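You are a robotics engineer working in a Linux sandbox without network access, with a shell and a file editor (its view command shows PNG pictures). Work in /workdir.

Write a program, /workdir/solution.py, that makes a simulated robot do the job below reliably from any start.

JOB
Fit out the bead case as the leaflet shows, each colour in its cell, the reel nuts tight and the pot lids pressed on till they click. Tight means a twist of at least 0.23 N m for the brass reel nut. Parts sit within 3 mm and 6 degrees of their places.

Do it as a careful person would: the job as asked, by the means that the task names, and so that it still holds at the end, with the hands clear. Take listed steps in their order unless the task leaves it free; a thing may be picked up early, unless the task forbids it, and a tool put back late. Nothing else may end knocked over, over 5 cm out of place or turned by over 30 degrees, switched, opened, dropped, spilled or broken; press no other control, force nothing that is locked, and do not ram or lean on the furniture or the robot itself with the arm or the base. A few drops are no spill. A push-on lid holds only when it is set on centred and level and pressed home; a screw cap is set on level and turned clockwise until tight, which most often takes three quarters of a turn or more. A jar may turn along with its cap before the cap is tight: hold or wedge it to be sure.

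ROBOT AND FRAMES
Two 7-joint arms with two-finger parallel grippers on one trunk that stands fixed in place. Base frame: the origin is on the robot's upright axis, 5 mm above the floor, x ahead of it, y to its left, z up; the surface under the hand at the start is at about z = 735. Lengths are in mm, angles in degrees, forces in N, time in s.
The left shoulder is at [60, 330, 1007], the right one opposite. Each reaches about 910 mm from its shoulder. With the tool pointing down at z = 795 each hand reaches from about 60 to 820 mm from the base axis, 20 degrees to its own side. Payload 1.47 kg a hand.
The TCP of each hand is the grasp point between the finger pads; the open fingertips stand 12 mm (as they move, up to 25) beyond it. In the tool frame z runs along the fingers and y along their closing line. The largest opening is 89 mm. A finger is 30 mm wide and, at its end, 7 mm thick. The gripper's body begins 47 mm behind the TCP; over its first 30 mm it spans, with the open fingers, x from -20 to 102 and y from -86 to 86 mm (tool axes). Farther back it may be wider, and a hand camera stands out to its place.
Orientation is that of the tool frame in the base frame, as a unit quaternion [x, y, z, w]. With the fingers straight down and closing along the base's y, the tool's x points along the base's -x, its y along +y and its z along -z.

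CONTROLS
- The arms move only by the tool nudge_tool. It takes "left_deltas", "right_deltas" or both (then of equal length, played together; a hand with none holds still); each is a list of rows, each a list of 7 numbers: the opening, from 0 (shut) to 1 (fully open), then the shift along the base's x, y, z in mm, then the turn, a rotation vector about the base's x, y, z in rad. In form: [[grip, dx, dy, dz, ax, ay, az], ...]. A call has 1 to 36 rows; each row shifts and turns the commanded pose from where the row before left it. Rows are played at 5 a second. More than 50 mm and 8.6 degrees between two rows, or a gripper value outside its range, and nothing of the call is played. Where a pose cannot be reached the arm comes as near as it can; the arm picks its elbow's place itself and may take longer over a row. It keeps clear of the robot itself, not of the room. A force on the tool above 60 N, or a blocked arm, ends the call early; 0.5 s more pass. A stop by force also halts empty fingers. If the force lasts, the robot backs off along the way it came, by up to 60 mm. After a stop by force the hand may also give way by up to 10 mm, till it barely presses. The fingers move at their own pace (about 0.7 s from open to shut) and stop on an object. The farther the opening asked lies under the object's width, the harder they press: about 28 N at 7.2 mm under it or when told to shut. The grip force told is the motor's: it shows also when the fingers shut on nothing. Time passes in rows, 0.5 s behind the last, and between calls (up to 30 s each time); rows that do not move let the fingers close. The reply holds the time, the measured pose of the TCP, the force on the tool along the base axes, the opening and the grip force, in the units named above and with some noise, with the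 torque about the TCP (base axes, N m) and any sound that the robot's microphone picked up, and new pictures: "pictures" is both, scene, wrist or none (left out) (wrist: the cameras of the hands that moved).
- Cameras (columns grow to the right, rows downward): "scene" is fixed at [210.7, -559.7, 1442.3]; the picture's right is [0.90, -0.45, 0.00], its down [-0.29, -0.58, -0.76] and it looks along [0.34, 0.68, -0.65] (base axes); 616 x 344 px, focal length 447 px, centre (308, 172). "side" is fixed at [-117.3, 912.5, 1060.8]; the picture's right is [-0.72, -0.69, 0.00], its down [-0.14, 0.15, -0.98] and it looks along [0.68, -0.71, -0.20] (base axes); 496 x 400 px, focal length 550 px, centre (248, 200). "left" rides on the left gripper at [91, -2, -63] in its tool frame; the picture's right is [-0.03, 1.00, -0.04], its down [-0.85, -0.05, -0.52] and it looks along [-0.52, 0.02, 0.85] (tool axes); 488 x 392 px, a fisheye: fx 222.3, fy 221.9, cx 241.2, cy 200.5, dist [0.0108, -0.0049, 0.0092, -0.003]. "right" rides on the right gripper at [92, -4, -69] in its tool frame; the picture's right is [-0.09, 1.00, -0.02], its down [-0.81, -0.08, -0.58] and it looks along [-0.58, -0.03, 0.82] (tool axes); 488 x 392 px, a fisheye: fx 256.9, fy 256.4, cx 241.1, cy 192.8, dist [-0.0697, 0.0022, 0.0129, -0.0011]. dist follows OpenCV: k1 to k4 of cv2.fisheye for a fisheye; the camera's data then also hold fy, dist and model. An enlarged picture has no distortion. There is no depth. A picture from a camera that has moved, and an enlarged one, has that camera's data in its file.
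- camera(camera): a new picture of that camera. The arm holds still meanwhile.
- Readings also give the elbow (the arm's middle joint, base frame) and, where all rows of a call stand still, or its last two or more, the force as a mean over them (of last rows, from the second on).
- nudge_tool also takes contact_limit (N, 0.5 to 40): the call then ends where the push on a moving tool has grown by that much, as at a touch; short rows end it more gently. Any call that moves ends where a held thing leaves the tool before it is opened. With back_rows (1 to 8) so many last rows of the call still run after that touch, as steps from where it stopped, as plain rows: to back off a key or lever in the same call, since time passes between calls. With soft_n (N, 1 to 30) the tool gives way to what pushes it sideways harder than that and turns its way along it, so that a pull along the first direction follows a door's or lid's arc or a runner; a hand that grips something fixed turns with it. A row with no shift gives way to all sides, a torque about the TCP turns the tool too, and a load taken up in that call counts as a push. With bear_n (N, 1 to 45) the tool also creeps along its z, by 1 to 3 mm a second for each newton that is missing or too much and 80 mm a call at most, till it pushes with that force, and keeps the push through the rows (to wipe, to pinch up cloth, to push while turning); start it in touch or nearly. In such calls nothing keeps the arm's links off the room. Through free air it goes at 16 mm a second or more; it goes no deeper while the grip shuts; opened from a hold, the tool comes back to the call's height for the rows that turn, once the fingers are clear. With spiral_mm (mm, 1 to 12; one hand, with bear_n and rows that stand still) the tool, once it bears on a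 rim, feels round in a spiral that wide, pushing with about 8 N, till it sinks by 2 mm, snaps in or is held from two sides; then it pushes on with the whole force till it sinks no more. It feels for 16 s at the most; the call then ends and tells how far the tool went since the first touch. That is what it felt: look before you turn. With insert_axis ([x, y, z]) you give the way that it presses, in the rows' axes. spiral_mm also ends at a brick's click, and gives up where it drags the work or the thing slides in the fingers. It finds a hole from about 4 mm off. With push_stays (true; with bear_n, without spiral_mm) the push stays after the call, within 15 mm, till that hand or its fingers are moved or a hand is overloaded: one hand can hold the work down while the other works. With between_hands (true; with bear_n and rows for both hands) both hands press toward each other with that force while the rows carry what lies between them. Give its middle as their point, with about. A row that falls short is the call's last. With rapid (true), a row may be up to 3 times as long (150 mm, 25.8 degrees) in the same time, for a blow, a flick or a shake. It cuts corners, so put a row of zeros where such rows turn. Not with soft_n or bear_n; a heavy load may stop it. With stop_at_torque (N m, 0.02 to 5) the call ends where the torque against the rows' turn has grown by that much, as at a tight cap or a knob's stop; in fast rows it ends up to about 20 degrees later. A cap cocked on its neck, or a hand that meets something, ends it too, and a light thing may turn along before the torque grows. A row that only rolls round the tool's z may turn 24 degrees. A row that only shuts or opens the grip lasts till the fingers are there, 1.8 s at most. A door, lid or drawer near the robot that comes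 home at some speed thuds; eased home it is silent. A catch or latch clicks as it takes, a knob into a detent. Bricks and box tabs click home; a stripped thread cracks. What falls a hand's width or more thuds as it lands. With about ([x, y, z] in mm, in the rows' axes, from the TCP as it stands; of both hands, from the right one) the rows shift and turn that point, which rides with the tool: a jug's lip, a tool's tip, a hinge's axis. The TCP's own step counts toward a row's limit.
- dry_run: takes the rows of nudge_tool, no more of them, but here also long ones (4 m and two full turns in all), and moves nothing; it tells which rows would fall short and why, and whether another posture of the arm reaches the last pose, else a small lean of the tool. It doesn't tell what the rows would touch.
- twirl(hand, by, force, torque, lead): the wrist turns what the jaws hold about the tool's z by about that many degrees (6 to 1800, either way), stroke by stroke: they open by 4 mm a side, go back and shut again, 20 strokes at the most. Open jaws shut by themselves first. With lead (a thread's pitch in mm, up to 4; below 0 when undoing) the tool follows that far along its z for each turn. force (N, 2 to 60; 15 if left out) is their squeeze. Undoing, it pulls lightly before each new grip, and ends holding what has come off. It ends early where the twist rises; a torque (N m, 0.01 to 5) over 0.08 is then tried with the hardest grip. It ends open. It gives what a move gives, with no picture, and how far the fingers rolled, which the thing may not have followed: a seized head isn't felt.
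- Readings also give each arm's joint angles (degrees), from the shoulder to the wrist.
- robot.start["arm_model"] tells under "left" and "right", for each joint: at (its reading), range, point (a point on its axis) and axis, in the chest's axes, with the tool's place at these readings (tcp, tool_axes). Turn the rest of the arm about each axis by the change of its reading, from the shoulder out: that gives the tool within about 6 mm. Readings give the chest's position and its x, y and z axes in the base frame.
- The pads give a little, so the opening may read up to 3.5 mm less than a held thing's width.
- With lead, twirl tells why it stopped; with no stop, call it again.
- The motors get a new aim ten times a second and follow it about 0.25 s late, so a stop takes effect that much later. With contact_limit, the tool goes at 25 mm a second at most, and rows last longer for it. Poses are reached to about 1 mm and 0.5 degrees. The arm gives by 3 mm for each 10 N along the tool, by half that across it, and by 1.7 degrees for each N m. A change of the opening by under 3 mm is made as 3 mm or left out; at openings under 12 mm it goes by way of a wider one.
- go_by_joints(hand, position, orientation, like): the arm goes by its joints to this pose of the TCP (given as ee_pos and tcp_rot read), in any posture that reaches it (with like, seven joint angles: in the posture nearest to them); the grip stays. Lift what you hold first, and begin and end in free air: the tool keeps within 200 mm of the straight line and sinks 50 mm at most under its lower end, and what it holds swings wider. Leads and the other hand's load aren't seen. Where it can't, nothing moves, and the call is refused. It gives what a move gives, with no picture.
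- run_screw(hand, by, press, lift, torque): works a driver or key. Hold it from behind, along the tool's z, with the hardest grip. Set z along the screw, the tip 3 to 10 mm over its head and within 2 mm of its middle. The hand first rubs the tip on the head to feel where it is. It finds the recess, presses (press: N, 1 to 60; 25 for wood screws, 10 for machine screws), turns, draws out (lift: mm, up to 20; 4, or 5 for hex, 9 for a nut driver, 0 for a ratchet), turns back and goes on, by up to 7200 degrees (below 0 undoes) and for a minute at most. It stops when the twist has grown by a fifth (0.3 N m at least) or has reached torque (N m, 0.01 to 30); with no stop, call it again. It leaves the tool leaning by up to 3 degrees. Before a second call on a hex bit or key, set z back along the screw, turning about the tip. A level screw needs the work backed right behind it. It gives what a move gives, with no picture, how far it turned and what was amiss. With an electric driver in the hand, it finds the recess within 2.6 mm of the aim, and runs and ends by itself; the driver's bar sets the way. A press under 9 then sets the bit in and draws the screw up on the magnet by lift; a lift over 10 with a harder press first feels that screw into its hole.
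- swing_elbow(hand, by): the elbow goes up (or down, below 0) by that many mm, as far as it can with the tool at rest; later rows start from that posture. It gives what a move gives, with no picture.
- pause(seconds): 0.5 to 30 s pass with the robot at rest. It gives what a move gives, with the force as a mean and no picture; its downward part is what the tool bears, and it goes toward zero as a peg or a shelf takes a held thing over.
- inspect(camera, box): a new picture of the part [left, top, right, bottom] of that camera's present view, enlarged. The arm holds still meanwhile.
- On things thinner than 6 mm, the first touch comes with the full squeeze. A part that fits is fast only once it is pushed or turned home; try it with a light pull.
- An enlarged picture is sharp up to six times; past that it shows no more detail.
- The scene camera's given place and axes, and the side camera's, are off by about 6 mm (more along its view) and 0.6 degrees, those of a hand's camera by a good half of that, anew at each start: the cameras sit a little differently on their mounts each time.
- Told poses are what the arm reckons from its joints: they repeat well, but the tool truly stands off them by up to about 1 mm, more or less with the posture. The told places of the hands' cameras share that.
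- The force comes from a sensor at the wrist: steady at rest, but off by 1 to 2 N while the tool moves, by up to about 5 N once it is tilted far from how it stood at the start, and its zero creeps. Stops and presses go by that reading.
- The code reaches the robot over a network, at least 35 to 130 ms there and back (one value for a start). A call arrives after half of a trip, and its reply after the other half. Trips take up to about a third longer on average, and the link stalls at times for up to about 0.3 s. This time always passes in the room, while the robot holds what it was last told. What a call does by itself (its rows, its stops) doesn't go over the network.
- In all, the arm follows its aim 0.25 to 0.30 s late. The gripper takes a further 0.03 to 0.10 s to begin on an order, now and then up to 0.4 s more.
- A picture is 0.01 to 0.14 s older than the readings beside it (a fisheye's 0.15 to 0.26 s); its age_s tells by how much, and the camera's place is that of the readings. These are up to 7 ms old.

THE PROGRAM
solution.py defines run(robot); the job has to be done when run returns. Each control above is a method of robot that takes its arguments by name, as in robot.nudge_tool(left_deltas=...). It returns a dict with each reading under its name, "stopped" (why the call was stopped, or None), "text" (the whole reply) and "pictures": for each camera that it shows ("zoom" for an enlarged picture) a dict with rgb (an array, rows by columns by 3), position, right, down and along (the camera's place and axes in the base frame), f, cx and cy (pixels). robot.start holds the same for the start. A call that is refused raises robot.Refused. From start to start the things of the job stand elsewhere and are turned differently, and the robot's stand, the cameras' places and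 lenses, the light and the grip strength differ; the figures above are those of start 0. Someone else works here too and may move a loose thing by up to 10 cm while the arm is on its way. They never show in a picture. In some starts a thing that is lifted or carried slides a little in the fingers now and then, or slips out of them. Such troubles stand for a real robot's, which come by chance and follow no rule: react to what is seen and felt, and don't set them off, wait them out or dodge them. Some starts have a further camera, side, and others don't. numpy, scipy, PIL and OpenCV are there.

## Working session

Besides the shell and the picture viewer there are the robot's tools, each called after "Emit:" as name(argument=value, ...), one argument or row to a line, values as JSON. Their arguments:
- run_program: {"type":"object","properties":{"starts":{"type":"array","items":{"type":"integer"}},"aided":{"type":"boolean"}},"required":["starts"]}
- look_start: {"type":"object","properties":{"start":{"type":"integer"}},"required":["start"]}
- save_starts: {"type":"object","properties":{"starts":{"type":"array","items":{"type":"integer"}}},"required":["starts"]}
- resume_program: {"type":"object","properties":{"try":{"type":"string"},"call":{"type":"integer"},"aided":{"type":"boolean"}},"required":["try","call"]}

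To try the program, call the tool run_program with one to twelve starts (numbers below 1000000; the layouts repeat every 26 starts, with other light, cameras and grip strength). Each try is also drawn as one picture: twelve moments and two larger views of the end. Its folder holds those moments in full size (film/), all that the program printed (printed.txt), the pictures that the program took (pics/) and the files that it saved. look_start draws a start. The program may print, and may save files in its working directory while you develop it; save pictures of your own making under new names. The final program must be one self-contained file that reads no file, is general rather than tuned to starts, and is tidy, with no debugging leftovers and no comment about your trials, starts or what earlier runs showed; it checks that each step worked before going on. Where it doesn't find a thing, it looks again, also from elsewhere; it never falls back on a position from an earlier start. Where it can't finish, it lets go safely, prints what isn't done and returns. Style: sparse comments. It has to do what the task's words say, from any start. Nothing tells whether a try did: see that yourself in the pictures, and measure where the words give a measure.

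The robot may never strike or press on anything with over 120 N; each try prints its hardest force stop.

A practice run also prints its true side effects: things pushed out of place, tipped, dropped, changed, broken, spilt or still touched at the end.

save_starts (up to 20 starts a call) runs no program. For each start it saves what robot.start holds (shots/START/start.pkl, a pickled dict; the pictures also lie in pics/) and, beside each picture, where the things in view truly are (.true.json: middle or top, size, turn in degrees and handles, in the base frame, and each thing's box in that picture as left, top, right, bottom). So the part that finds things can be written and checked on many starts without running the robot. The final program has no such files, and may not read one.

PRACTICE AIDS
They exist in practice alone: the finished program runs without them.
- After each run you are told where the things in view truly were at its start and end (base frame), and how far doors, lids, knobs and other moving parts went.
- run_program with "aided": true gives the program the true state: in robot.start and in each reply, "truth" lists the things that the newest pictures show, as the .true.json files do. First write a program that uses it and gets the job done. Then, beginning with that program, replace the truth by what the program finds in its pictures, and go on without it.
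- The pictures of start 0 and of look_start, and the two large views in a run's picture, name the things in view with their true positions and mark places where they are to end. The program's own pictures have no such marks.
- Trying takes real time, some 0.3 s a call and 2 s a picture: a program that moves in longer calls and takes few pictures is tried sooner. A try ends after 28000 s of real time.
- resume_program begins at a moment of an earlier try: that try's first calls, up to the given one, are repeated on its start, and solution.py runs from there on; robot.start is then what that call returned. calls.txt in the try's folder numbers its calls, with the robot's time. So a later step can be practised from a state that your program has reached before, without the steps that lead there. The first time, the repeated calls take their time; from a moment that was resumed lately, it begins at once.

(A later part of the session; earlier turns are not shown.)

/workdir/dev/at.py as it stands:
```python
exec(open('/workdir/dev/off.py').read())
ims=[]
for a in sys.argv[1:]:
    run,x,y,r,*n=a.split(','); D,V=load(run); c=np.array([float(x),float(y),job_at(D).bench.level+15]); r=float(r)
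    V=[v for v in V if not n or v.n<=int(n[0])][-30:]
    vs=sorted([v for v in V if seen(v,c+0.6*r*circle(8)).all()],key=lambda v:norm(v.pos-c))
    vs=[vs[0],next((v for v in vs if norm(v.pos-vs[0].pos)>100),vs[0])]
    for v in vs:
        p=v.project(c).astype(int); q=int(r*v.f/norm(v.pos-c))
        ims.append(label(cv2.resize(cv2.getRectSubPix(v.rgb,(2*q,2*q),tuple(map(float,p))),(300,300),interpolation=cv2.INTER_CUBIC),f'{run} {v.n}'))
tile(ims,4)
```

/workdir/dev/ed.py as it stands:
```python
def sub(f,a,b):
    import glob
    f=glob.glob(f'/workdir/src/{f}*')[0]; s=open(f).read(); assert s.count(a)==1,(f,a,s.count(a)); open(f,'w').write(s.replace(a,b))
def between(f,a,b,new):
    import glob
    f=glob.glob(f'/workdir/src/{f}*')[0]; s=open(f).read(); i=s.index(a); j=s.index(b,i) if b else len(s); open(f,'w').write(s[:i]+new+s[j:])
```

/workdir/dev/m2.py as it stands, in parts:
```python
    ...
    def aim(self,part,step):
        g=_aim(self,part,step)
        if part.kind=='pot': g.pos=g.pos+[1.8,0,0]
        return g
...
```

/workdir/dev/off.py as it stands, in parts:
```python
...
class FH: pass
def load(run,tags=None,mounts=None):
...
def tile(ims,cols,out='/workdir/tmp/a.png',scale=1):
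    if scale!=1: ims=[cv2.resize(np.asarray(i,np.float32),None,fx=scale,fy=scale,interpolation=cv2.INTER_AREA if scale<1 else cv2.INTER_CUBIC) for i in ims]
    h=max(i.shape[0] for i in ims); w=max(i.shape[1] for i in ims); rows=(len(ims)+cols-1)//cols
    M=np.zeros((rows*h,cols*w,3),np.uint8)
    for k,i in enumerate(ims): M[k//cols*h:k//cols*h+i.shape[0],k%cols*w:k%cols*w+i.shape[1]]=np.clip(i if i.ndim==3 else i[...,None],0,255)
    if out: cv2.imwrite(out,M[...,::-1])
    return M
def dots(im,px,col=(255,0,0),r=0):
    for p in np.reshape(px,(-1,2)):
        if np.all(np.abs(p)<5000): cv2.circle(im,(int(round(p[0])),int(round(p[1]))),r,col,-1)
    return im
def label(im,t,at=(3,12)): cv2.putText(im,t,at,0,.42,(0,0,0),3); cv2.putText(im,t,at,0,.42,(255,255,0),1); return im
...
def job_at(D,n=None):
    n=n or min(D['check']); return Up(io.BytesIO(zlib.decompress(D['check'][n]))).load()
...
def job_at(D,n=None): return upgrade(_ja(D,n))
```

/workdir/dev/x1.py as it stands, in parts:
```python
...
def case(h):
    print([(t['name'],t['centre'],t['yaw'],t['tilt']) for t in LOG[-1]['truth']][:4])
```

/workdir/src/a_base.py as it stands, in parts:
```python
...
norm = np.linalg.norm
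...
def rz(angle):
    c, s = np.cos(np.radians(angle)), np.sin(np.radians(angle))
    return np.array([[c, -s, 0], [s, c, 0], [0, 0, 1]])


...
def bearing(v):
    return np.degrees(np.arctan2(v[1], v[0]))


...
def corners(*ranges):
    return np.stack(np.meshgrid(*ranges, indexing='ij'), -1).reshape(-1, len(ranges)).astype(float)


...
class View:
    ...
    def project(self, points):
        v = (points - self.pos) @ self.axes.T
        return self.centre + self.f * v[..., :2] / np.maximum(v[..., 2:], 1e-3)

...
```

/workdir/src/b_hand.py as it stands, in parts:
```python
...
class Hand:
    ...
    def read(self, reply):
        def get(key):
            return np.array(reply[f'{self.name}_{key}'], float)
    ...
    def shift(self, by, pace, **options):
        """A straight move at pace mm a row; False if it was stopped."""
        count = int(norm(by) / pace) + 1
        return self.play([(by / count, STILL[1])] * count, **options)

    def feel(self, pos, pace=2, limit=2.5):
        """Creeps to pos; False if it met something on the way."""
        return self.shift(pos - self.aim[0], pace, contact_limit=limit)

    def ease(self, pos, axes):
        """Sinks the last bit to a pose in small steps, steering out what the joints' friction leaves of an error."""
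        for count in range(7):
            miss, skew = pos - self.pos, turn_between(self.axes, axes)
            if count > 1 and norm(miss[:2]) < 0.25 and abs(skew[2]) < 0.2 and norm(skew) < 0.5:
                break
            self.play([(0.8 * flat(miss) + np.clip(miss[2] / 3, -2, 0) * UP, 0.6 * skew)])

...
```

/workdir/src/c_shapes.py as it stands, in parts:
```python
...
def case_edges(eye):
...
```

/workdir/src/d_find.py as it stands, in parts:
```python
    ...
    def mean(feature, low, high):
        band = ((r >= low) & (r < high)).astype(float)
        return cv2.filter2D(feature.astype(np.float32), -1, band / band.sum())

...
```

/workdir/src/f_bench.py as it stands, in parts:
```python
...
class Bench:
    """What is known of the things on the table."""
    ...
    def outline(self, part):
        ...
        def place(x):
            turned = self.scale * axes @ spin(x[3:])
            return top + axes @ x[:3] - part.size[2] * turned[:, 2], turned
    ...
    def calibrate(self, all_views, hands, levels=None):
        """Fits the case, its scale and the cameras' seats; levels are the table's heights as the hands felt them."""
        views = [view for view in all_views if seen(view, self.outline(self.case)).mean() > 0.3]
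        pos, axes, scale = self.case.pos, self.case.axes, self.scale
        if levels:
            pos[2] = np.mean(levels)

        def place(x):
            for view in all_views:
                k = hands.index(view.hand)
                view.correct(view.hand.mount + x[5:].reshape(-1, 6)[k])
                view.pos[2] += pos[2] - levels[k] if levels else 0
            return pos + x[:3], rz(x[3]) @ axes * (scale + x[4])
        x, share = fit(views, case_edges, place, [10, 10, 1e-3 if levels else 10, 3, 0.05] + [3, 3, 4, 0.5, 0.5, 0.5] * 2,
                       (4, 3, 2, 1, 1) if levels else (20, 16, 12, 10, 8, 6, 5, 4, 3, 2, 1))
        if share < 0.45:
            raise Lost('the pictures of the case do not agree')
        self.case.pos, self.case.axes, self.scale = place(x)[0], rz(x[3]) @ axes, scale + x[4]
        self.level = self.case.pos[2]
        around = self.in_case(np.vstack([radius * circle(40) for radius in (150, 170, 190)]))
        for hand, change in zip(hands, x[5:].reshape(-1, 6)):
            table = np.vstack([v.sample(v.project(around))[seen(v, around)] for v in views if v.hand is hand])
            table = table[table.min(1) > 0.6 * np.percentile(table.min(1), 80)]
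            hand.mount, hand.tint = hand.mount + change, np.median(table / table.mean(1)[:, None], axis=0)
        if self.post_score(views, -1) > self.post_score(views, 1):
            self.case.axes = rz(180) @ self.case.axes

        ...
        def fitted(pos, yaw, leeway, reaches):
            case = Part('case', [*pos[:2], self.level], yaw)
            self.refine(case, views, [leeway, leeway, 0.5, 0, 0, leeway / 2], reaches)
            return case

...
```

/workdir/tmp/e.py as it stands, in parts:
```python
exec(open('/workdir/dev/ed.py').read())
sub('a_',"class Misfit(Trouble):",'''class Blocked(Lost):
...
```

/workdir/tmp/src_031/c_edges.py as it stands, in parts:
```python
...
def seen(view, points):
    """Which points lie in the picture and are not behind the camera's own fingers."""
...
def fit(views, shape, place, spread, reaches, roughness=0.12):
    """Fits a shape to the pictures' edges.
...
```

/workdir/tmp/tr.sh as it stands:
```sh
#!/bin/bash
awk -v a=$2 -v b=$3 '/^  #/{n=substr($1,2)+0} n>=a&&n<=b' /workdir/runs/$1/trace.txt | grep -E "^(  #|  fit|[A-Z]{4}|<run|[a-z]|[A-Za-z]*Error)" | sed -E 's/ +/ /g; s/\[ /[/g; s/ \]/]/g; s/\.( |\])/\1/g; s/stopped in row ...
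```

```bash
cd /workdir && grep -h -E "feel<feel_level" runs/03[0-9]_start*/trace.txt runs/029*/trace.txt | sed -E 's/.*get_bearings //; s/ T .*row/ row/; s/\(.*//' | awk '{printf "%s | ", $0; if (NR%2==0) print ""}' | sed -E 's/ +/ /g' | cut -c1-170 | head -50; grep -E "bear<rest_on|rest_on<screw" runs/039_start14/trace.txt | head -9 | cut -c1-150
cat > dev/cal.py <<'E'
exec(open('/workdir/dev/off.py').read())
def setup(run,k=0):
    D,V=load(run,['look_over','circle_case'],mounts={'left':np.zeros(6),'right':np.zeros(6)})
    V=V[36*k:36*k+36]
    H={n:FH() for n in('left','right')}
    for n,h in H.items(): h.name=n; h.mount=np.zeros(6); h.tint=None
    for v in V: v.hand=H[v.e['hand']]
    return D,V,[H['left'],H['right']]
if __name__=='__main__':
  for a in sys.argv[1:]:
    run,k=a.split(':'); D,V,H=setup(run,int(k))
    b=Bench(V[:24]); j=job_at(D).bench
    print(a,'first',b.case.pos,bearing(b.case.axes[:,0]),'true',j.case.pos,round(bearing(j.case.axes[:,0]),1),round(j.scale,3))
    t=time.time()
    try: b.calibrate(V,H); print('   ok',b.case.pos,round(bearing(b.case.axes[:,0]),1),round(b.scale,3),H[0].mount,H[1].mount,round(time.time()-t,1))
    except Lost as e: print('   FAIL',round(time.time()-t,1))
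E
python dev/cal.py 039_start12:0 039_start12:1 039_start12:2 039_start16:0 039_start16:1 039_start16:2 033_start83:0 039_start14:0
```

```text
[380.4 248.8 759.9] [-15.2 -0.3] F [0.1 0.1 0.3] row's line, as far along as t | [ 540.4 -179.9 759.6] [14.8 0. ] F [ 0.3 -0.1 0.6] row's line, as far along as | 
[489.1 -10.6 768. ] [-45. 0.] F [0.1 0.2 0.6] row's line, as far along as t | [490.3 -10.3 767.8] [30. 0.1] F [ 0.1 -0.1 0.5] row's line, as far along as | 
[ 350.7 -261. 756.9] [-45. -0.1] F [-0.2 0.2 0.4] row's line, as far along as t | [420.6 -90.4 756.6] [29.8 0.1] F [0.5 0.2 0. ] row's line, as far along as | 
[ 441.1 -220.5 778.3] [-60.1 -0.1] F [0. 0. 0.6] row's line, as far along as th | [ 440.7 -219.8 778.7] [14.8 -0.1] F [-0.2 0.1 -0.2] row's line, as far along as t | 
[429.2 -21.1 767.9] [-45.1 0. ] F [-0.2 -0.2 0.7] row's line, as far along as t | [ 509.7 -249.9 768.1] [14.9 0.2] F [ 0. 0.2 -0.3] row's line, as far along as | 
[498.7 39.8 758.8] [-30. 0.] F [ 0.2 -0.2 0.3] row's line, as far along as t | [ 540.5 -309.9 758.8] [-0.1 0.1] F [ 0.1 0.7 -0.2] row's line, as far along as | 
[579.7 190.2 766.2] [-15.2 -0.1] F [ 0. -1. 0.6] row's line, as far along as t | [379.7 -40.4 766.6] [30.1 -0.1] F [0. 0.4 0.2] row's line, as far along as | 
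[650.2 440.4 764.3] [14.7 -0.1] F [-0.4 -0.1 0.3] row's line, as far along as t | [ 559.7 -139.9 764.3] [15.1 0.1] F [-0.4 -0.3 0.5] row's line, as far along as | 
[390.5 140.5 774.3] [-29.8 0.1] F [ 0.4 -0.4 0.1] row's line, as far along as t | [390.4 139.8 774.5] [59.7 -0.2] F [-0.2 0.2 0.3] row's line, as far along as | 
[621.1 180.2 778.6] [-15.1 0. ] F [-0.3 0.1 0.3] row's line, as far along as t | [ 469.7 -419.8 771.8] [-15.2 -0.5] F [-0.6 0.1 1.2] row's line, as far along as | 
[700.9 321.3 762. ] [-0.1 0.1] F [ 0. -0.1 0.1] row's line, as far along as t | [540.3 -78.8 762. ] [29.8 0. ] F [-0.4 0.2 -0.1] row's line, as far along as | 
[589.9 300. 770.7] [-0.2 -0.1] F [0.1 0. 0. ] row's line, as far along as t | [ 569.9 -180.4 771.4] [15.2 0.1] F [0.1 0.2 0.2] row's line, as far along as | 
[390.2 -29.9 769.2] [0. 0.] F [-0.1 0. 0.1] row's line, as far along as t | [ 660.2 -180.1 771.1] [15.1 0.1] F [-0.2 0.5 0.4] row's line, as far along as | 
[458.9 10.7 773.3] [-30. 0.] F [-0.5 -0.6 0.2] row's line, as far along as t | [460.9 10.4 773.7] [45. 0.1] F [-0.8 -0.2 0.1] row's line, as far along as | 
[519.1 129.8 755.9] [-30.3 0.1] F [-0.2 0.2 0.4] row's line, as far along as t | [520.6 130.2 755.9] [45. -0.] F [-0.5 0. 0.2] row's line, as far along as | 
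[640. 440.6 762.4] [14.9 -0.1] F [-0.3 0.5 0.2] row's line, as far along as t | [419.3 150. 762.6] [44.9 0.2] F [ 0.1 -0.2 0.1] row's line, as far along as | 
[400.1 49.5 760.8] [-45.3 0. ] F [ 0.2 0.1 -0.1] row's line, as far along as t | [400. 49.5 760.5] [60. -0.1] F [ 0.2 -0.1 0.1] row's line, as far along as | 
[581.2 159.7 774.1] [-15.1 0.2] F [ 0.2 -0.2 0.1] row's line, as far along as t | [ 500.5 -229.3 774. ] [29.9 -0. ] F [-0.1 0.3 0. ] row's line, as far along as | 
[410.7 -10.6 772.6] [-45. -0.1] F [0. 0.1 0.6] row's line, as far along as t | [409.2 -10.2 771.9] [45. -0.3] F [-0.3 -0.1 0.1] row's line, as far along as | 
[729.8 249.3 758. ] [60.1 -0.1] F [0.5 0.2 0.7] row's line, as far along as t | [389.5 40.4 770.8] [45.2 0.1] F [-0.4 -0.5 0.6] row's line, as far along as t | 
[ 520.1 -149.6 757. ] [-45.1 -0.3] F [-0.2 0. 0.3] row's line, as far along as t | [ 520.4 -150.1 757.5] [14.8 -0.1] F [-0.4 0. 0.1] row's line, as far along as | 
[490. -9.4 767.5] [-45. 0.2] F [0. 0.2 0.5] row's line, as far along as t | [490.5 -10.4 767.6] [30.1 0.1] F [-0.1 0.1 0.3] row's line, as far along as | 
[429.4 -81.1 756.8] [-45.2 0.3] F [-0.1 0.1 0.1] row's line, as far along as t | [430.5 -79.7 757. ] [29.9 0.1] F [ 0. -0.2 0.1] row's line, as far along as | 
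[ 440.2 -210.5 768. ] [-60.3 0.1] F [0. 0.3 0.5] row's line, as far along as t | [ 440.1 -209.7 768. ] [14.8 -0.1] F [ 0. -0.2 0.2] row's line, as far along as | 
[481.5 49. 758.3] [-29.9 0. ] F [ 0.2 -0.3 0.2] row's line, as far along as t | [ 540. -309.2 758.4] [0. 0.2] F [ 0.1 -0.3 0.5] row's line, as far along as | 
[379.7 -90. 767. ] [-45.2 -0.1] F [0. 0.3 0.2] row's line, as far along as t | [380.1 -48.6 767.1] [30.1 0.1] F [ 0. -0.1 0.9] row's line, as far along as | 
[389.4 119.6 773.9] [-30. -0.1] F [ 0. -0.1 0.8] row's line, as far along as t | [389.9 121.5 774.3] [59.7 -0.2] F [-0.1 0.1 0.3] row's line, as far along as | 
[379.9 249.9 759.8] [-15.2 0.2] F [-0.2 -0.1 0.4] row's line, as far along as t | [380.7 249.8 759.7] [59.9 0.1] F [0. 0.2 0.3] row's line, as far along as | 
[619.7 479.8 771.3] [15.1 0. ] F [-0.5 -0.2 0.2] row's line, as far along as t | [340.9 160.8 770.4] [60. -0.1] F [-0.2 0.3 0.6] row's line, as far along as | 
[510.6 169.9 757.5] [-15.1 0.2] F [0.3 0.1 0.1] row's line, as far along as t | [510.2 171. 756.6] [45. -0.1] F [-0.2 -0.2 0.5] row's line, as far along as | 
[ 400. -219.9 760.6] [-60.3 0.1] F [0.2 0. 0.4] row's line, as far along as t | [ 540.9 -289.7 760.2] [-0. 0.1] F [-0.5 0.1 0.7] row's line, as far along as | 
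[600.8 341.2 755.1] [0.2 0.1] F [-0.2 0.4 0.3] row's line, as far along as t | [ 689.3 -330.2 755.5] [-0.1 -0.1] F [0.2 0.1 0.3] row's line, as far along as | 
[390.5 139.3 774.4] [-30.3 -0. ] F [0.2 0.1 0.3] row's line, as far along as t | [390.1 140. 774.5] [59.8 0.1] F [0.3 0.3 0.6] row's line, as far along as | 
  #309 t491 R go<rest_on<screw_down [544.1 -49.7 819.3] [30.  45.2] F [0.3 0.8 0.4] T -0.04 o 0.0 q [ 48 -22 -16  19]
  #310 t492 R ease<rest_on<screw_down [545.  -50.5 817.2] [29.9 44.8] F [0.1 0.3 0.7] T 0.0 o 0.0 q [ 47 -22 -16  19]
  #311 t493 R ease<rest_on<screw_down [544.8 -49.6 816.1] [30.  44.8] F [0.1 0.2 0.7] T 0.0 o 0.0 q [ 47 -22 -16  19]
  #312 t494 R ease<rest_on<screw_down [544.6 -49.8 815.2] [30.  45.3] F [0.2 0.4 0.4] T 0.0 o 0.0 q [ 48 -22 -15  19]
  #313 t495 R rest_on<screw_down<make_fast [544.8 -49.7 813.1] [30.  45.3] F [0.2 0.6 0.9] T -0.03 o 0.0 q [ 48 -22 -15  19] stopped in row 4 (right h
  #314 t496 R rest<bear<rest_on [544.8 -49.7 813.1] [30.  45.3] F [0.5 0.7 0.9] T -0.01 o 0.0 q [ 48 -22 -15  19]
  #315 t497 R bear<rest_on<screw_down [544.5 -50.  813. ] [30.1 45.7] F [1.  1.9 5.6] T -0.02 o 0.0 q [ 48 -22 -15  19]
  #316 t498 R bear<rest_on<screw_down [544.3 -50.1 812.9] [30. 46.] F [-1.6 -0.1 12.4] T 0.04 o 0.0 q [ 48 -22 -15  19]
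  #317 t498 R bear<rest_on<screw_down [543.9 -50.2 812.7] [30.  46.3] F [-1.   0.1 15. ] T 0.03 o 0.0 q [ 48 -22 -15  19]
039_start12:0 first [ 520.  -128.   738.6] 69.0 true [ 516.93 -132.42  750.2 ] -111.8 1.107
   FAIL 1.7
039_start12:1 first [ 512.  -144.   738.6] 69.0 true [ 516.93 -132.42  750.2 ] -111.8 1.107
   FAIL 1.9
039_start12:2 first [ 520.  -132.   738.6] 66.0 true [ 516.93 -132.42  750.2 ] -111.8 1.107
   ok [ 516.65 -132.79  747.45] -111.9 1.105 [-3.74  3.2  -1.03  0.17 -0.   -0.18] [-2.27  0.29  6.27  0.13 -0.38 -0.34] 2.1
039_start16:0 first [608.   -8.  738.6] 99.0 true [599.04  -4.79 748.5 ] -82.6 1.055
   FAIL 1.9
039_start16:1 first [608.   -8.  738.6] 99.0 true [599.04  -4.79 748.5 ] -82.6 1.055
   FAIL 2.0
039_start16:2 first [608.   -8.  738.6] 99.0 true [599.04  -4.79 748.5 ] -82.6 1.055
   ok [599.46  -5.23 747.77] -82.7 1.055 [-0.8  -0.27  3.87 -0.44 -0.32 -0.12] [-2.53  1.68  5.12 -0.28  0.   -0.18] 1.9
033_start83:0 first [600.  -56.  738.6] 81.0 true [599.95 -56.72 743.  ] -99.3 0.982
   ok [599.99 -56.98 742.65] -99.3 0.983 [-0.2  -3.87  8.61 -0.45 -0.1   0.35] [ 2.7   0.52  5.71  0.05 -0.22  0.02] 2.0
039_start14:0 first [512.   80.  738.6] 84.0 true [507.95  82.97 746.05] 82.7 1.062
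   ok [507.97  82.97 745.28] 82.7 1.062 [-2.82 -1.68  0.37 -0.15 -0.2   0.02] [-5.69  2.77  1.5  -0.37  0.21 -0.11] 2.1
```

```bash
cd /workdir && cp -r src tmp/src_039 && python - <<'E'
exec(open('/workdir/dev/ed.py').read())
between('f_',"        x, share = fit(views, case_edges, place, [10, 10","        if share < 0.45:","""        def fitted(first):
            x, share = fit(views, case_edges, lambda x: place(first + x),
                           [10, 10, 1e-3 if levels else 10, 3, 0.05] + [3, 3, 4, 0.5, 0.5, 0.5] * 2,
                           (4, 3, 2, 1, 1) if levels else (20, 16, 12, 10, 8, 6, 5, 4, 3, 2, 1))
            print(round(share,2),end=' ')
            return first + x, share
        firsts = [[0] * 5] if levels else corners([0], [0], [-8, 8], [0], [-0.03, 0.02, 0.07])
        x, share = max((fitted(np.r_[first, [0] * 12]) for first in firsts), key=lambda result: result[1])
""")
sub('f_',"            return pos + x[:3], rz(x[3]) @ axes * (scale + x[4])\n        def","            return pos + x[:3], rz(x[3]) @ axes * (scale + x[4])\n\n        def")
E
python dev/cal.py 039_start12:0 039_start12:1 039_start16:0 039_start16:1 $(for i in 13 14 15 17 18 19 20 21 22 23; do echo 039_start$i:0; done) $(ls -d runs/033_start* | sed 's/runs\///; s/$/:0/') | sed -E 's/first.*true//; s/(ok [^]]*\] [^ ]* [^ ]*).* /\1 /' | paste - -
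```

```text
039_start12:0  [ 516.93 -132.42  750.2 ] -111.8 1.107	0.31 0.42 0.47 0.45 0.5 0.62    ok [ 516.88 -132.69  747.37] -111.8 1.105 10.9
039_start12:1  [ 516.93 -132.42  750.2 ] -111.8 1.107	0.34 0.41 0.49 0.41 0.43 0.63    ok [ 516.93 -132.54  746.96] -111.8 1.106 11.2
039_start16:0  [599.04  -4.79 748.5 ] -82.6 1.055	0.24 0.34 0.58 0.56 0.57 0.57    ok [599.24  -4.93 748.08] -82.7 1.055 12.3
039_start16:1  [599.04  -4.79 748.5 ] -82.6 1.055	0.27 0.36 0.62 0.59 0.63 0.63    ok [599.48  -4.89 747.64] -82.6 1.055 11.2
039_start13:0  [612.62 129.14 737.  ] 100.4 0.983	0.64 0.64 0.63 0.63 0.64 0.64    ok [612.65 129.14 736.96] 100.4 0.983 11.1
039_start14:0  [507.95  82.97 746.05] 82.7 1.062	0.73 0.74 0.73 0.73 0.73 0.73    ok [507.97  82.97 745.29] 82.7 1.062 11.2
039_start15:0  [503.99   6.   745.15] -83.8 1.044	0.4 0.55 0.52 0.55 0.53 0.53    ok [504.01   5.98 743.6 ] -83.8 1.044 11.0
039_start17:0  [602.6  -44.37 730.9 ] -109.7 1.024	0.76 0.76 0.76 0.76 0.76 0.76    ok [602.6  -44.36 730.96] -109.7 1.023 11.5
039_start18:0  [552.94 217.97 737.5 ] -85.7 1.08	0.68 0.68 0.68 0.68 0.68 0.68    ok [553.03 217.99 736.07] -85.7 1.08 12.2
039_start19:0  [516.07 202.87 735.65] -78.3 1.073	0.41 0.67 0.67 0.67 0.67 0.67    ok [516.11 202.87 735.31] -78.3 1.073 10.7
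039_start20:0  [527.18 -37.74 749.05] -68.1 0.982	0.71 0.71 0.71 0.71 0.71 0.71    ok [527.17 -37.71 749.15] -68.1 0.982 11.8
039_start21:0  [531.02 118.61 747.25] -75.2 1.086	0.66 0.66 0.66 0.66 0.66 0.65    ok [531.02 118.59 747.49] -75.2 1.087 11.1
039_start22:0  [524.11  69.63 739.4 ] 89.0 1.031	0.72 0.72 0.73 0.73 0.73 0.72    ok [524.2   69.83 733.5 ] 89.1 1.03 10.4
039_start23:0  [632.41  -0.76 732.25] -67.3 1.051	0.6 0.6 0.58 0.59 0.6 0.6    ok [632.4   -0.75 731.99] -67.3 1.051 11.8
033_start78:0  [512.84 102.92 734.75] 93.2 0.996	0.71 0.71 0.71 0.71 0.71 0.71    ok [512.82 103.04 734.01] 93.2 0.997 10.8
033_start79:0  [568.77 140.02 742.9 ] -61.2 0.967	0.64 0.64 0.64 0.64 0.65 0.64    ok [568.77 140.06 742.55] -61.2 0.967 12.1
033_start81:0  [ 526.39 -191.46  731.75] -118.1 1.031	0.78 0.78 0.78 0.78 0.78 0.78    ok [ 526.4  -191.5   730.88] -118.1 1.031 11.8
033_start83:0  [599.95 -56.72 743.  ] -99.3 0.982	0.66 0.66 0.66 0.66 0.66 0.66    ok [599.99 -56.98 742.66] -99.3 0.983 11.2
033_start85:0  [610.93 -85.   733.8 ] -103.8 0.985	0.62 0.63 0.62 0.62 0.62 0.62    ok [610.96 -85.02 733.01] -103.8 0.985 11.3
033_start87:0  [522.79 -18.34 741.4 ] -101.3 1.078	0.72 0.72 0.72 0.72 0.72 0.72    ok [522.82 -18.33 741.03] -101.3 1.079 13.0
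033_start88:0  [602.32 157.35 739.3 ] -95.6 0.993	0.72 0.72 0.73 0.73 0.73 0.73    ok [602.34 157.34 738.66] -95.6 0.993 11.5
033_start89:0  [527.    80.93 749.4 ] -98.8 0.981	0.7 0.7 0.7 0.7 0.7 0.7    ok [527.03  81.   748.79] -98.8 0.982 11.4
```

```bash
cd /workdir && python - <<'E'
exec(open('/workdir/dev/ed.py').read())
sub('f_',"            print(round(share,2),end=' ')\n","")
between('b_',"    def feel(self","    def ease(",'''    def feel(self, pos, pace=2, limit=2.5):
        """Creeps to pos; False if it met something, that is, if it was stopped twice at one spot."""
        stops = [np.full(3, np.inf)]
        while not self.shift(pos - self.aim[0], pace, contact_limit=limit):
            stops.append(self.pos)
            if norm(stops[-1] - stops[-2]) < 1 or len(stops) > 5:
                return False
        return True

''')
E
python dev/at.py 039_start15,710,6,130,100 039_start19,618,66,80,100 039_start20,685,12,130,100 039_start23,809,61,130,100; grep -n "^STEP" runs/039_start15/trace.txt | head -3; grep -m1 "^loose" runs/039_start15/trace.txt | grep -o "('[a-z]* divider[^)]*)"
```

```text
43:STEP long divider 76
84:STEP long divider 130
113:STEP long divider 173
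('long divider', array([708.,   5., 746.])
('short divider', array([ 547., -264.,  750.])
('short divider', array([ 526., -226.,  750.])
```

View /workdir/tmp/a.png

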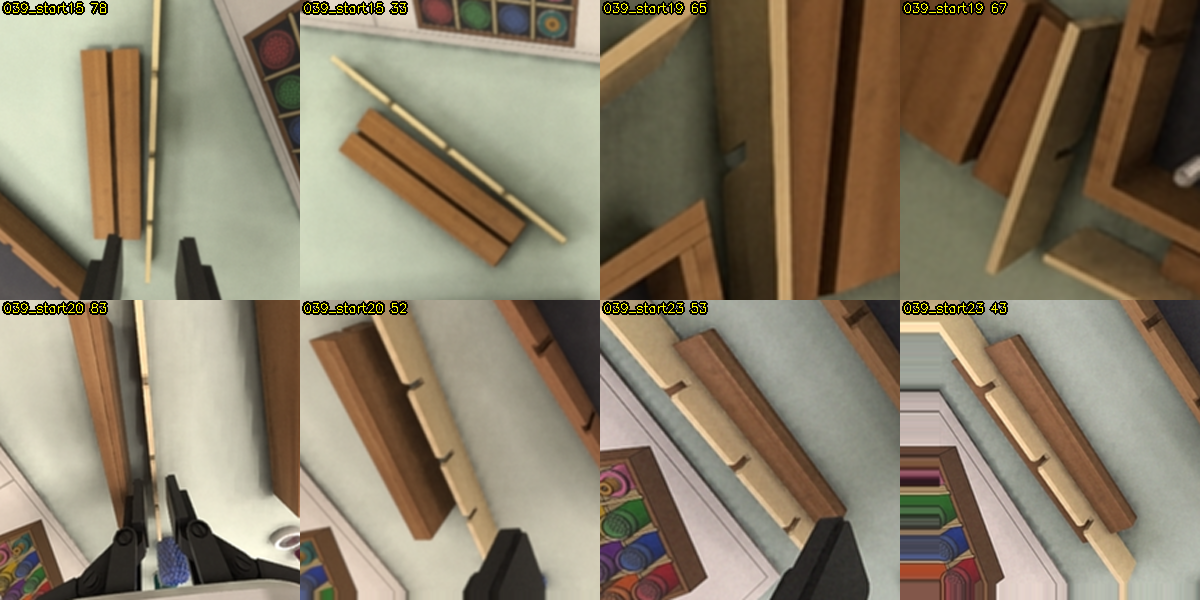

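Emit:
save_starts(
  starts=[15,19,20,23,24,25,41,45,46,49],
)

```text
shots/15: start.pkl, pics/000_scene.true.json, pics/000_right.true.json, pics/000_left.true.json, pics/000_side.true.json
shots/19: start.pkl, pics/000_scene.true.json, pics/000_right.true.json, pics/000_left.true.json, pics/000_side.true.json
shots/20: start.pkl, pics/000_scene.true.json, pics/000_right.true.json, pics/000_left.true.json, pics/000_side.true.json
shots/23: start.pkl, pics/000_scene.true.json, pics/000_right.true.json, pics/000_left.true.json, pics/000_side.true.json
shots/24: start.pkl, pics/000_scene.true.json, pics/000_right.true.json, pics/000_left.true.json, pics/000_side.true.json
shots/25: start.pkl, pics/000_scene.true.json, pics/000_right.true.json, pics/000_left.true.json, pics/000_side.true.json
shots/41: start.pkl, pics/000_scene.true.json, pics/000_right.true.json, pics/000_left.true.json, pics/000_side.true.json
shots/45: start.pkl, pics/000_scene.true.json, pics/000_right.true.json, pics/000_left.true.json, pics/000_side.true.json
shots/46: start.pkl, pics/000_scene.true.json, pics/000_right.true.json, pics/000_left.true.json, pics/000_side.true.json
shots/49: start.pkl, pics/000_scene.true.json, pics/000_right.true.json, pics/000_left.true.json, pics/000_side.true.json
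```

```bash
cd /workdir && tmp/tr.sh 039_start15 77 92 170; echo; tmp/tr.sh 039_start15 130 400 170 | grep -v -E "look_over|find_case|park|^loose|ease<" | head -70
```

```text
 #77 t162 R go<travel<grip [685.3 -25.2 885.8] [53.3 10] F [-0.3 0.2 0.1] T -0.02 o 26.9
 fit grip<pick long divider [78] share 0.87 d [0.06 -1.75 0] [0 0 -0.1] at [709.53 3.64 746.09]
 #79 t165 R go<grip<pick [686.4 -26.2 811.1] [53.3 10] F [-0.3 0.2 0] T -0.02 o 16.8
 fit grip<pick long divider [80] share 0.71 d [0 -0.7 0.19] [0 0 0.04] at [710.09 3.23 746.28]
 fit grip<pick long divider [78, 80] share 0.60 d [0 -0.31 0.02] [0 0 -0.02] at [709.78 3.46 746.1]
 #81 t166 R ease<grip<pick [687 -27.3 809.2] [53.3 10] F [-0.5 0.2 0.1] T -0.02 o 16.8
 #82 t166 R ease<grip<pick [687.3 -25.9 807.7] [53.3 10] F [-0.2 0.1 0] T -0.01 o 16.8
 #83 t167 R ease<grip<pick [687.2 -27.3 808.3] [53.3 10.1] F [-0.5 0.3 0.1] T -0.02 o 16.8
 #84 t168 R ease<grip<pick [686.8 -26.2 807.3] [53.1 9.9] F [-0.4 0.4 0.1] T -0.02 o 16.8
 #85 t169 R ease<grip<pick [687.4 -26.7 806.7] [53 9.8] F [-0.4 0.3 -0.1] T -0.01 o 16.8
 #86 t172 R lower<grip<pick [688.1 -26.9 788.7] [53 9.7] F [-0.5 -0.1 0.7] T -0.01 o 16.8 TOUCH10
 #87 t173 R lower<grip<pick [688.2 -26.7 788.7] [53 9.8] F [0 0.4 1.8] T -0.01 o 16.8
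 #88 t173 R lower<grip<pick [687.9 -26.9 788.7] [53 10.2] F [0.4 0.6 6.1] T 0.0 o 16.8
TROUBLE Blocked the fingers do not get at the long divider
 #89 t174 R let_up<withdraw<free_hands [687.7 -27.1 788.6] [53.1 9.8] F [-0.4 0 1] T -0.01 o 16.8
 #90 t176 R withdraw<free_hands<recover [688.5 -26.8 823.9] [53 9.8] F [-0.2 0.1 -0.2] T -0.02 o 16.8
 #91 t177 R rise<park<free_hands [682.6 -29 999.5] [52.9 9.9] F [-0.1 0.5 -0.5] T -0.01 o 16.8
 #92 t182 R go<park<park [330.1 -560.9 1070] [-39.8 0.3] F [-0.1 0.3 -0.2] T -0.01 o 16.8

 #131 t241 R go<travel<grip [684.4 -25.4 886.8] [53.1 10.1] F [-0.4 0.2 -0.1] T -0.01 o 26.9
 fit grip<pick long divider [132] share 0.34 d [0 0 0] [0 0 0] at [707.23 4.91 746.97]
TROUBLE Lost the long divider is not where it was
 #133 t242 R withdraw<free_hands<recover [684.4 -25.2 922.6] [53.1 10.2] F [-0.4 0.3 -0.3] T -0.02 o 26.9
STEP long divider 173
 #174 t308 R go<travel<grip [673.2 -26 887.8] [53.4 0.2] F [-0.7 0.4 0.5] T 0.01 o 26.9
 fit grip<pick long divider [175] share 0.41 d [0 0.65 0] [0 0 -0.37] at [706.32 4.87 746.74]
 #176 t310 R go<grip<pick [690.9 -16.2 809.2] [53.2 -0.2] F [-0.8 0.4 0.4] T 0.01 o 16.8
 fit grip<pick long divider [177] share 0.37 d [0 0 0] [0 0 0] at [706.32 4.87 746.74]
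TROUBLE Lost the long divider is not where it was
 #178 t312 R withdraw<free_hands<recover [690.7 -16.1 844.4] [53.2 -0.1] F [-0.5 0.3 0.3] T 0.0 o 16.8
STEP long divider 218
 #219 t379 R go<travel<grip [674.8 -23.9 887.3] [53.2 0.2] F [-0.7 0.4 0.1] T 0.0 o 26.9
 fit grip<pick long divider [220] share 0.48 d [0 0.67 0] [0 0 -0.31] at [707.99 6.44 745.68]
 #221 t381 R go<grip<pick [693 -13.8 808.7] [53.2 -0.1] F [-0.8 0.5 0.2] T 0.0 o 16.8
 fit grip<pick long divider [222] share 0.42 d [0 -0.45 0] [0 0 -0.11] at [708.35 6.17 745.68]
 fit grip<pick long divider [220, 222] share 0.40 d [0 -0.09 -0.03] [0 0 0.05] at [708.07 6.39 745.65]
 #226 t386 R lower<grip<pick [692.6 -14.6 786.9] [53.2 -0.2] F [-0.8 0.4 0.3] T 0.01 o 16.8
 #227 t387 R rest<jaws<grip [692.6 -14.5 786.8] [53.2 -0.2] F [-0.6 0.4 0.3] T 0.01 o 3.9 g 25.5
 #228 t389 R pick<do_step [692.7 -14.6 793.1] [53.2 -0.2] F [-0.6 0.5 -0.2] T 0.01 o 3.9
 #229 t390 R pick<do_step [692.3 -14.7 822.9] [53.2 -0.2] F [-0.6 0.6 -0.3] T 0.0 o 3.9
 #230 t394 R go<travel<line_up [507.2 -19.4 889] [96.2 -0.3] F [-0.5 0.4 -0.1] T 0.0 o 3.9
 fit see_load<line_up long divider [231] share 0.04 d [0 0 0] [0 0 0] at [504.29 6.31 847.77]
TROUBLE Trouble the long divider has shifted in the fingers
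 #232 t398 R go<travel<set_down [709.9 -213.6 875.3] [-39.6 -0.3] F [-0.6 0.7 -0.1] T 0.0 o 3.9
 #233 t400 R go<set_down<free_hands [709.5 -213.7 846.9] [-40.2 -0.3] F [-0.8 0.4 0.2] T 0.0 o 3.9
 #234 t403 R feel<set_down<free_hands [709.8 -213.7 795.5] [-40.2 -0.1] F [-0.7 0.4 0.1] T 0.0 o 3.9
 #235 t406 R feel<set_down<free_hands [710.7 -213.7 786.5] [-40.1 0] F [-1 0.5 1.2] T 0.0 o 3.9 TOUCH14
 #236 t407 R let_up<let_go<set_down [710.1 -214 786.8] [-40.1 -0.1] F [-0.9 0.5 0.7] T 0.0 o 3.9
 #237 t408 R rest<jaws<withdraw [710.1 -214 786.8] [-40.1 -0.1] F [-0.9 0.6 0.4] T 0.0 o 12.9 g 0.0
 #238 t410 R withdraw<let_go<set_down [709.9 -213.8 822.2] [-40.1 -0.1] F [-0.7 0.6 0.1] T 0.01 o 12.9
STEP long divider 241
 #242 t422 R go<travel<grip [710.7 -214.1 886.8] [-40.1 -0.1] F [-0.6 0.6 0.4] T 0.01 o 26.9
 fit grip<pick long divider [243] share 0.38 d [0 0 0] [0 0 0] at [730 -230.72 745.15]
TROUBLE Lost the long divider is not where it was
 #244 t424 R withdraw<free_hands<recover [710.4 -214.4 921.6] [-40.1 -0.1] F [-0.7 0.6 0.2] T 0.0 o 26.9
STEP long divider 284
 #285 t487 R go<travel<grip [690.3 -198.8 883] [-40.4 19.9] F [-0.8 0.8 0.1] T 0.0 o 26.9
 fit grip<pick long divider [286] share 0.57 d [0.04 -0.7 0] [0 0 0.1] at [728.46 -230.55 743.7]
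 #287 t490 R go<grip<pick [691 -197.9 810.2] [-40.4 19.9] F [-0.7 0.9 0.1] T 0.0 o 16.8
 fit grip<pick long divider [288] share 0.56 d [0 0.85 0.09] [0 0 0.03] at [727.91 -231.2 743.79]
 fit grip<pick long divider [286, 288] share 0.67 d [-0.01 0.11 0.02] [0 0 -0.01] at [728.4 -230.64 743.72]
 #296 t498 R lower<grip<pick [690.7 -198.9 783.3] [-40.2 20] F [-0.7 1 0.2] T -0.01 o 16.8
 #297 t499 R rest<jaws<grip [690.7 -198.9 783.2] [-40.2 20] F [-0.7 0.9 0.2] T 0.0 o 3.9 g 25.9
 #298 t500 R pick<do_step [690.9 -198.5 789.4] [-40.2 20] F [-0.5 1 -0.2] T -0.02 o 3.9
 #299 t502 R pick<do_step [690.6 -199 819.5] [-40.2 20] F [-0.6 0.7 -0.2] T 0.0 o 3.9
 #300 t508 R go<travel<line_up [508.4 -42.1 885.9] [96.1 19.9] F [-0.6 0.9 -0.2] T -0.02 o 3.9
 fit see_load<line_up long divider [301] share 0.24 d [0 0 0] [0 0 0] at [503.04 6.82 846.33]
TROUBLE Trouble the long divider has shifted in the fingers
 #302 t512 R go<travel<set_down [700.8 -277.8 872.1] [-39.9 20.4] F [-0.6 1.1 0] T -0.02 o 3.9
 #303 t514 R go<set_down<free_hands [701.8 -277.7 844.6] [-39.9 20] F [-0.5 0.9 -0.1] T -0.01 o 3.9
 #304 t517 R feel<set_down<free_hands [701.4 -278.4 792.4] [-39.9 20] F [-0.8 1 0.1] T -0.01 o 3.9
 #305 t520 R feel<set_down<free_hands [701.7 -278 783] [-39.9 20] F [-0.7 0.9 0.5] T -0.01 o 3.9 TOUCH12
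 #306 t521 R rest<jaws<withdraw [701.7 -278 782.9] [-39.9 20] F [-0.7 1 0.2] T 0.0 o 12.9 g 0.0
 #307 t522 R withdraw<let_go<set_down [701 -278.5 818.3] [-39.9 20] F [-0.7 1.2 0.1] T -0.02 o 12.9
STEP long divider 310
 #311 t533 R go<travel<grip [701.7 -277.9 884.7] [-39.9 20.1] F [-0.8 1.2 0.1] T -0.01 o 26.9
 fit grip<pick long divider [312] share 0.70 d [0.58 -1.72 0] [0 0 -0.39] at [738.84 -311.26 745.15]
 #313 t536 R go<grip<pick [701.3 -279.2 811.7] [-40.3 19.9] F [-0.7 0.9 0.3] T -0.01 o 16.8
 fit grip<pick long divider [314] share 0.73 d [0 -1.02 0.1] [0 0 0.02] at [738.18 -312.04 745.25]
 fit grip<pick long divider [312, 314] share 0.65 d [0.01 -0.33 -0.03] [0 0 -0.09] at [738.63 -311.51 745.12]
 #322 t544 R lower<grip<pick [701.1 -279.4 784.3] [-40.2 20.5] F [-0.6 1.1 0.5] T -0.02 o 16.8
 #323 t546 R rest<jaws<grip [701.1 -279.5 784.4] [-40.2 20.5] F [-0.6 1 0.5] T -0.01 o 3.9 g 26.0
 #324 t547 R pick<do_step [700.8 -279.6 790.7] [-40.2 20.5] F [-0.6 1.1 0.2] T -0.02 o 3.9
 #325 t548 R pick<do_step [700.8 -279.4 820.4] [-40.2 20.5] F [-0.7 0.9 0.1] T -0.02 o 3.9
 #326 t554 R go<travel<line_up [509.8 -42.3 885.7] [96.2 20.6] F [-0.7 1 0.2] T -0.02 o 3.9
 fit see_load<line_up long divider [327] share 0.37 d [0 0 0] [0 0 0] at [504.52 6.84 846.53]
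TROUBLE Trouble the long divider has shifted in the fingers
 #328 t559 R go<travel<set_down [702.4 -277.9 871.8] [-40 20.5] F [-0.8 1.1 0.3] T -0.02 o 3.9
 #329 t560 R go<set_down<free_hands [702.7 -278 844.1] [-40 20.5] F [-0.5 1 0.2] T -0.01 o 3.9
```

```bash
cd /workdir && cat dev/crop.py; python dev/crop.py 400 3 039_start15:231f,327f,132f; python dev/cal.py 039_start15:0; python - <<'E'
import json,glob
import numpy as np
for s in (15,19,20,23,24,25,41,45,46,49):
    T={}
    for f in glob.glob(f'/workdir/shots/{s}/pics/*.true.json'):
        d=json.load(open(f)); d=d if isinstance(d,list) else d.get('things',d)
        for t in d: T[t['name'],tuple(t['centre'])]=t
    print(s,[(t['name'][:14],[round(v) for v in t['centre'][:2]],t['foot_top_z']) for t in T.values() if 'divid' in t['name'] or 'rack' in t['name'] or 'case' in t['name']])
E
```

```text
exec(open('/workdir/dev/off.py').read())
# crop.py size cols run:n[r|f],..   crops round the fitted part (f: first fit, r: raw)
ims=[]; S=int(sys.argv[1])
for a in sys.argv[3:]:
    run,ns=a.split(':'); D,V=load(run); V={v.n:v for v in V}
    for n in ns.split(','):
        raw=n.endswith('r'); k0=0 if n.endswith('f') else -1; n=int(n.rstrip('rf')); v=V[n]; f=[f for f in D['fits'] if f['views'][-1:]==[n] and f['kind']!='case'][k0]
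        P=Part(f['kind'],f['pos'],0,f['colour']); ax=f['axes']*D['scale']; E=P.edges(np.linalg.solve(ax,v.pos-P.pos)); X=P.pos+E[:,:3]@ax.T; px=v.project(X)[seen(v,X)]
        c=(px.min(0)+px.max(0))/2; h=np.ptp(px,axis=0).max()*float(os.environ.get('M',.7)); k=S/(2*h)
        im=cv2.warpAffine(v.rgb,np.array([[k,0,S/2-k*c[0]],[0,k,S/2-k*c[1]]]),(S,S),flags=cv2.INTER_CUBIC); im=np.clip(im*float(os.environ.get('G',1.1)),0,255).astype(np.uint8)
        if not raw: dots(im,(px-c)*k+S/2,(255,0,0),1)
        ims.append(label(im,f"{run[-2:]} #{n} {v.tag} {f['share']:.2f}"))
tile(ims,int(sys.argv[2]))
039_start15:0 first [508.    0.  738.6] 96.00000000000001 true [503.99   6.   745.15] -83.8 1.044
   ok [504.01   5.98 743.6 ] -83.8 1.044 [3.   2.01 9.56 0.04 0.11 0.07] [ 3.27  1.71 -0.88  0.09 -0.95  0.48] 15.0
15 [('oak bead case', [504, 6], [745.0, 801.0]), ('long divider', [710, 6], [745.0, 775.0]), ('short divider', [528, -225], [750.0, 780.0]), ('short divider', [548, -263], [750.0, 780.0]), ('short divider', [567, -301], [750.0, 780.0])]
19 [('oak bead case', [516, 203], [736.0, 794.0]), ('long divider', [630, 210], [742.0, 773.0]), ('short divider', [618, 66], [736.0, 768.0]), ('short divider', [612, -4], [742.0, 773.0]), ('short divider', [612, -48], [742.0, 773.0])]
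20 [('oak bead case', [527, -37], [750.0, 803.0]), ('long divider', [685, 12], [750.0, 779.0]), ('short divider', [677, -210], [754.0, 783.0]), ('short divider', [705, -240], [754.0, 783.0]), ('short divider', [732, -270], [754.0, 783.0])]
23 [('oak bead case', [633, -1], [733.0, 790.0]), ('long divider', [809, 61], [738.0, 769.0]), ('short divider', [748, -132], [738.0, 769.0]), ('short divider', [762, -173], [738.0, 769.0]), ('short divider', [775, -214], [738.0, 769.0])]
24 [('oak bead case', [547, 38], [736.0, 793.0]), ('long divider', [666, 17], [741.0, 772.0]), ('short divider', [641, -175], [741.0, 772.0]), ('short divider', [633, -217], [741.0, 772.0]), ('short divider', [625, -260], [741.0, 772.0])]
25 [('oak bead case', [554, 72], [736.0, 795.0]), ('long divider', [724, 49], [742.0, 773.0]), ('short divider', [715, -149], [742.0, 773.0]), ('short divider', [713, -193], [742.0, 773.0]), ('short divider', [711, -237], [742.0, 773.0])]
41 [('oak bead case', [504, 6], [745.0, 801.0]), ('long divider', [710, 6], [745.0, 775.0]), ('short divider', [528, -225], [750.0, 780.0]), ('short divider', [548, -263], [750.0, 780.0]), ('short divider', [567, -301], [750.0, 780.0])]
45 [('oak bead case', [516, 203], [736.0, 794.0]), ('long divider', [630, 210], [742.0, 773.0]), ('short divider', [618, 66], [736.0, 768.0]), ('short divider', [612, -4], [742.0, 773.0]), ('short divider', [612, -48], [742.0, 773.0])]
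46 [('oak bead case', [527, -38], [750.0, 803.0]), ('long divider', [685, 12], [750.0, 779.0]), ('short divider', [677, -210], [754.0, 783.0]), ('short divider', [704, -240], [754.0, 783.0]), ('short divider', [732, -270], [754.0, 783.0])]
49 [('oak bead case', [633, -1], [733.0, 790.0]), ('long divider', [809, 61], [738.0, 769.0]), ('short divider', [748, -132], [738.0, 769.0]), ('short divider', [762, -173], [738.0, 769.0]), ('short divider', [775, -214], [738.0, 769.0])]
```

View /workdir/tmp/a.png

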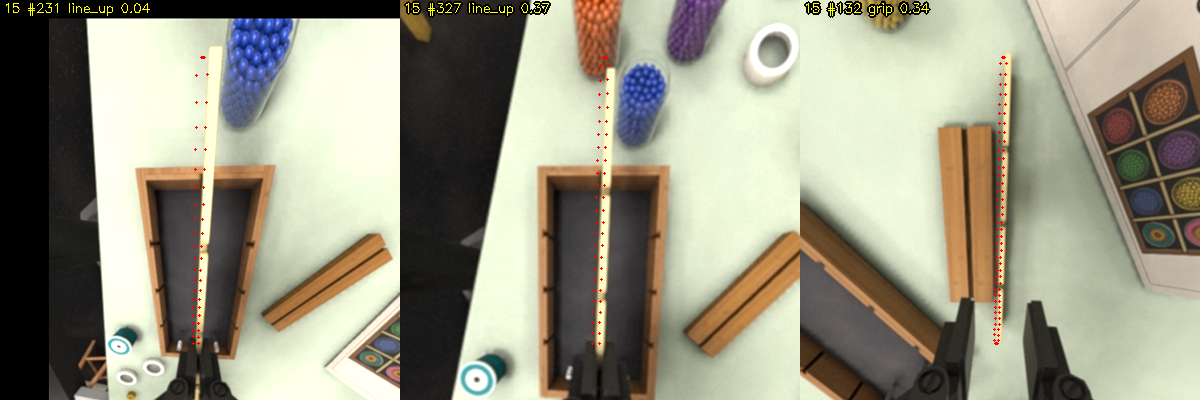

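```bash
cd /workdir && cat > tmp/c2.py <<'E'
exec(open('/workdir/dev/cal.py').read().split("if __name__")[0])
D,V,H=setup('039_start15',0)
b=Bench(V[:24]); b.calibrate(V,H)
def shares():
    out=[]
    for v in V:
        if seen(v,b.outline(b.case)).mean()>0.3:
            x,s=fit([v],case_edges,lambda x:(b.case.pos+x,b.case.axes*b.scale),[1e-3]*3,(1,)); out.append(f"{v.hand.name[0]}{v.n}:{s:.2f}")
    print(*out); print(b.case.pos,b.scale,H[0].mount,H[1].mount)
shares()
ims=[]
for v in V[24:30]:
    ax=b.case.axes*b.scale; E=case_edges(np.linalg.solve(ax,v.pos-b.case.pos)); ims.append(label(dots(v.rgb.copy(),v.project(b.case.pos+E[:,:3]@ax.T),(0,255,255),1),str(v.n)))
print(ims[0].shape)
tile(ims,3,scale=420/ims[0].shape[0])
b.calibrate(V,H); shares()
E
python tmp/c2.py
```

```text
l6:0.78 l9:0.76 l11:0.60 l12:0.80 l15:0.81 l18:0.71 l21:0.62 r24:0.49 r27:0.50 r30:0.28 r31:0.33 r33:0.44 r34:0.44 r36:0.52 r39:0.05 r42:0.12 r44:0.50 r46:0.18 r48:0.32 r50:0.42 r52:0.18 l57:0.78 l59:0.85 l61:0.72 l63:0.77 l65:0.85 l67:0.84
[504.01   5.98 743.6 ] 1.044366754934574 [3.   2.01 9.56 0.04 0.11 0.07] [ 3.27  1.71 -0.88  0.09 -0.95  0.48]
(488, 488, 3)
l6:0.75 l9:0.78 l11:0.64 l12:0.81 l15:0.80 l18:0.72 l21:0.62 r24:0.37 r27:0.53 r30:0.30 r31:0.32 r33:0.33 r34:0.37 r36:0.53 r39:0.04 r42:0.13 r44:0.44 r46:0.17 r48:0.30 r50:0.49 r52:0.20 l57:0.78 l59:0.86 l61:0.72 l63:0.76 l65:0.86 l67:0.82
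[503.99   5.97 743.75] 1.0441459814235057 [2.99 2.11 9.49 0.05 0.11 0.06] [ 3.23  1.78 -1.15  0.09 -0.94  0.46]
```

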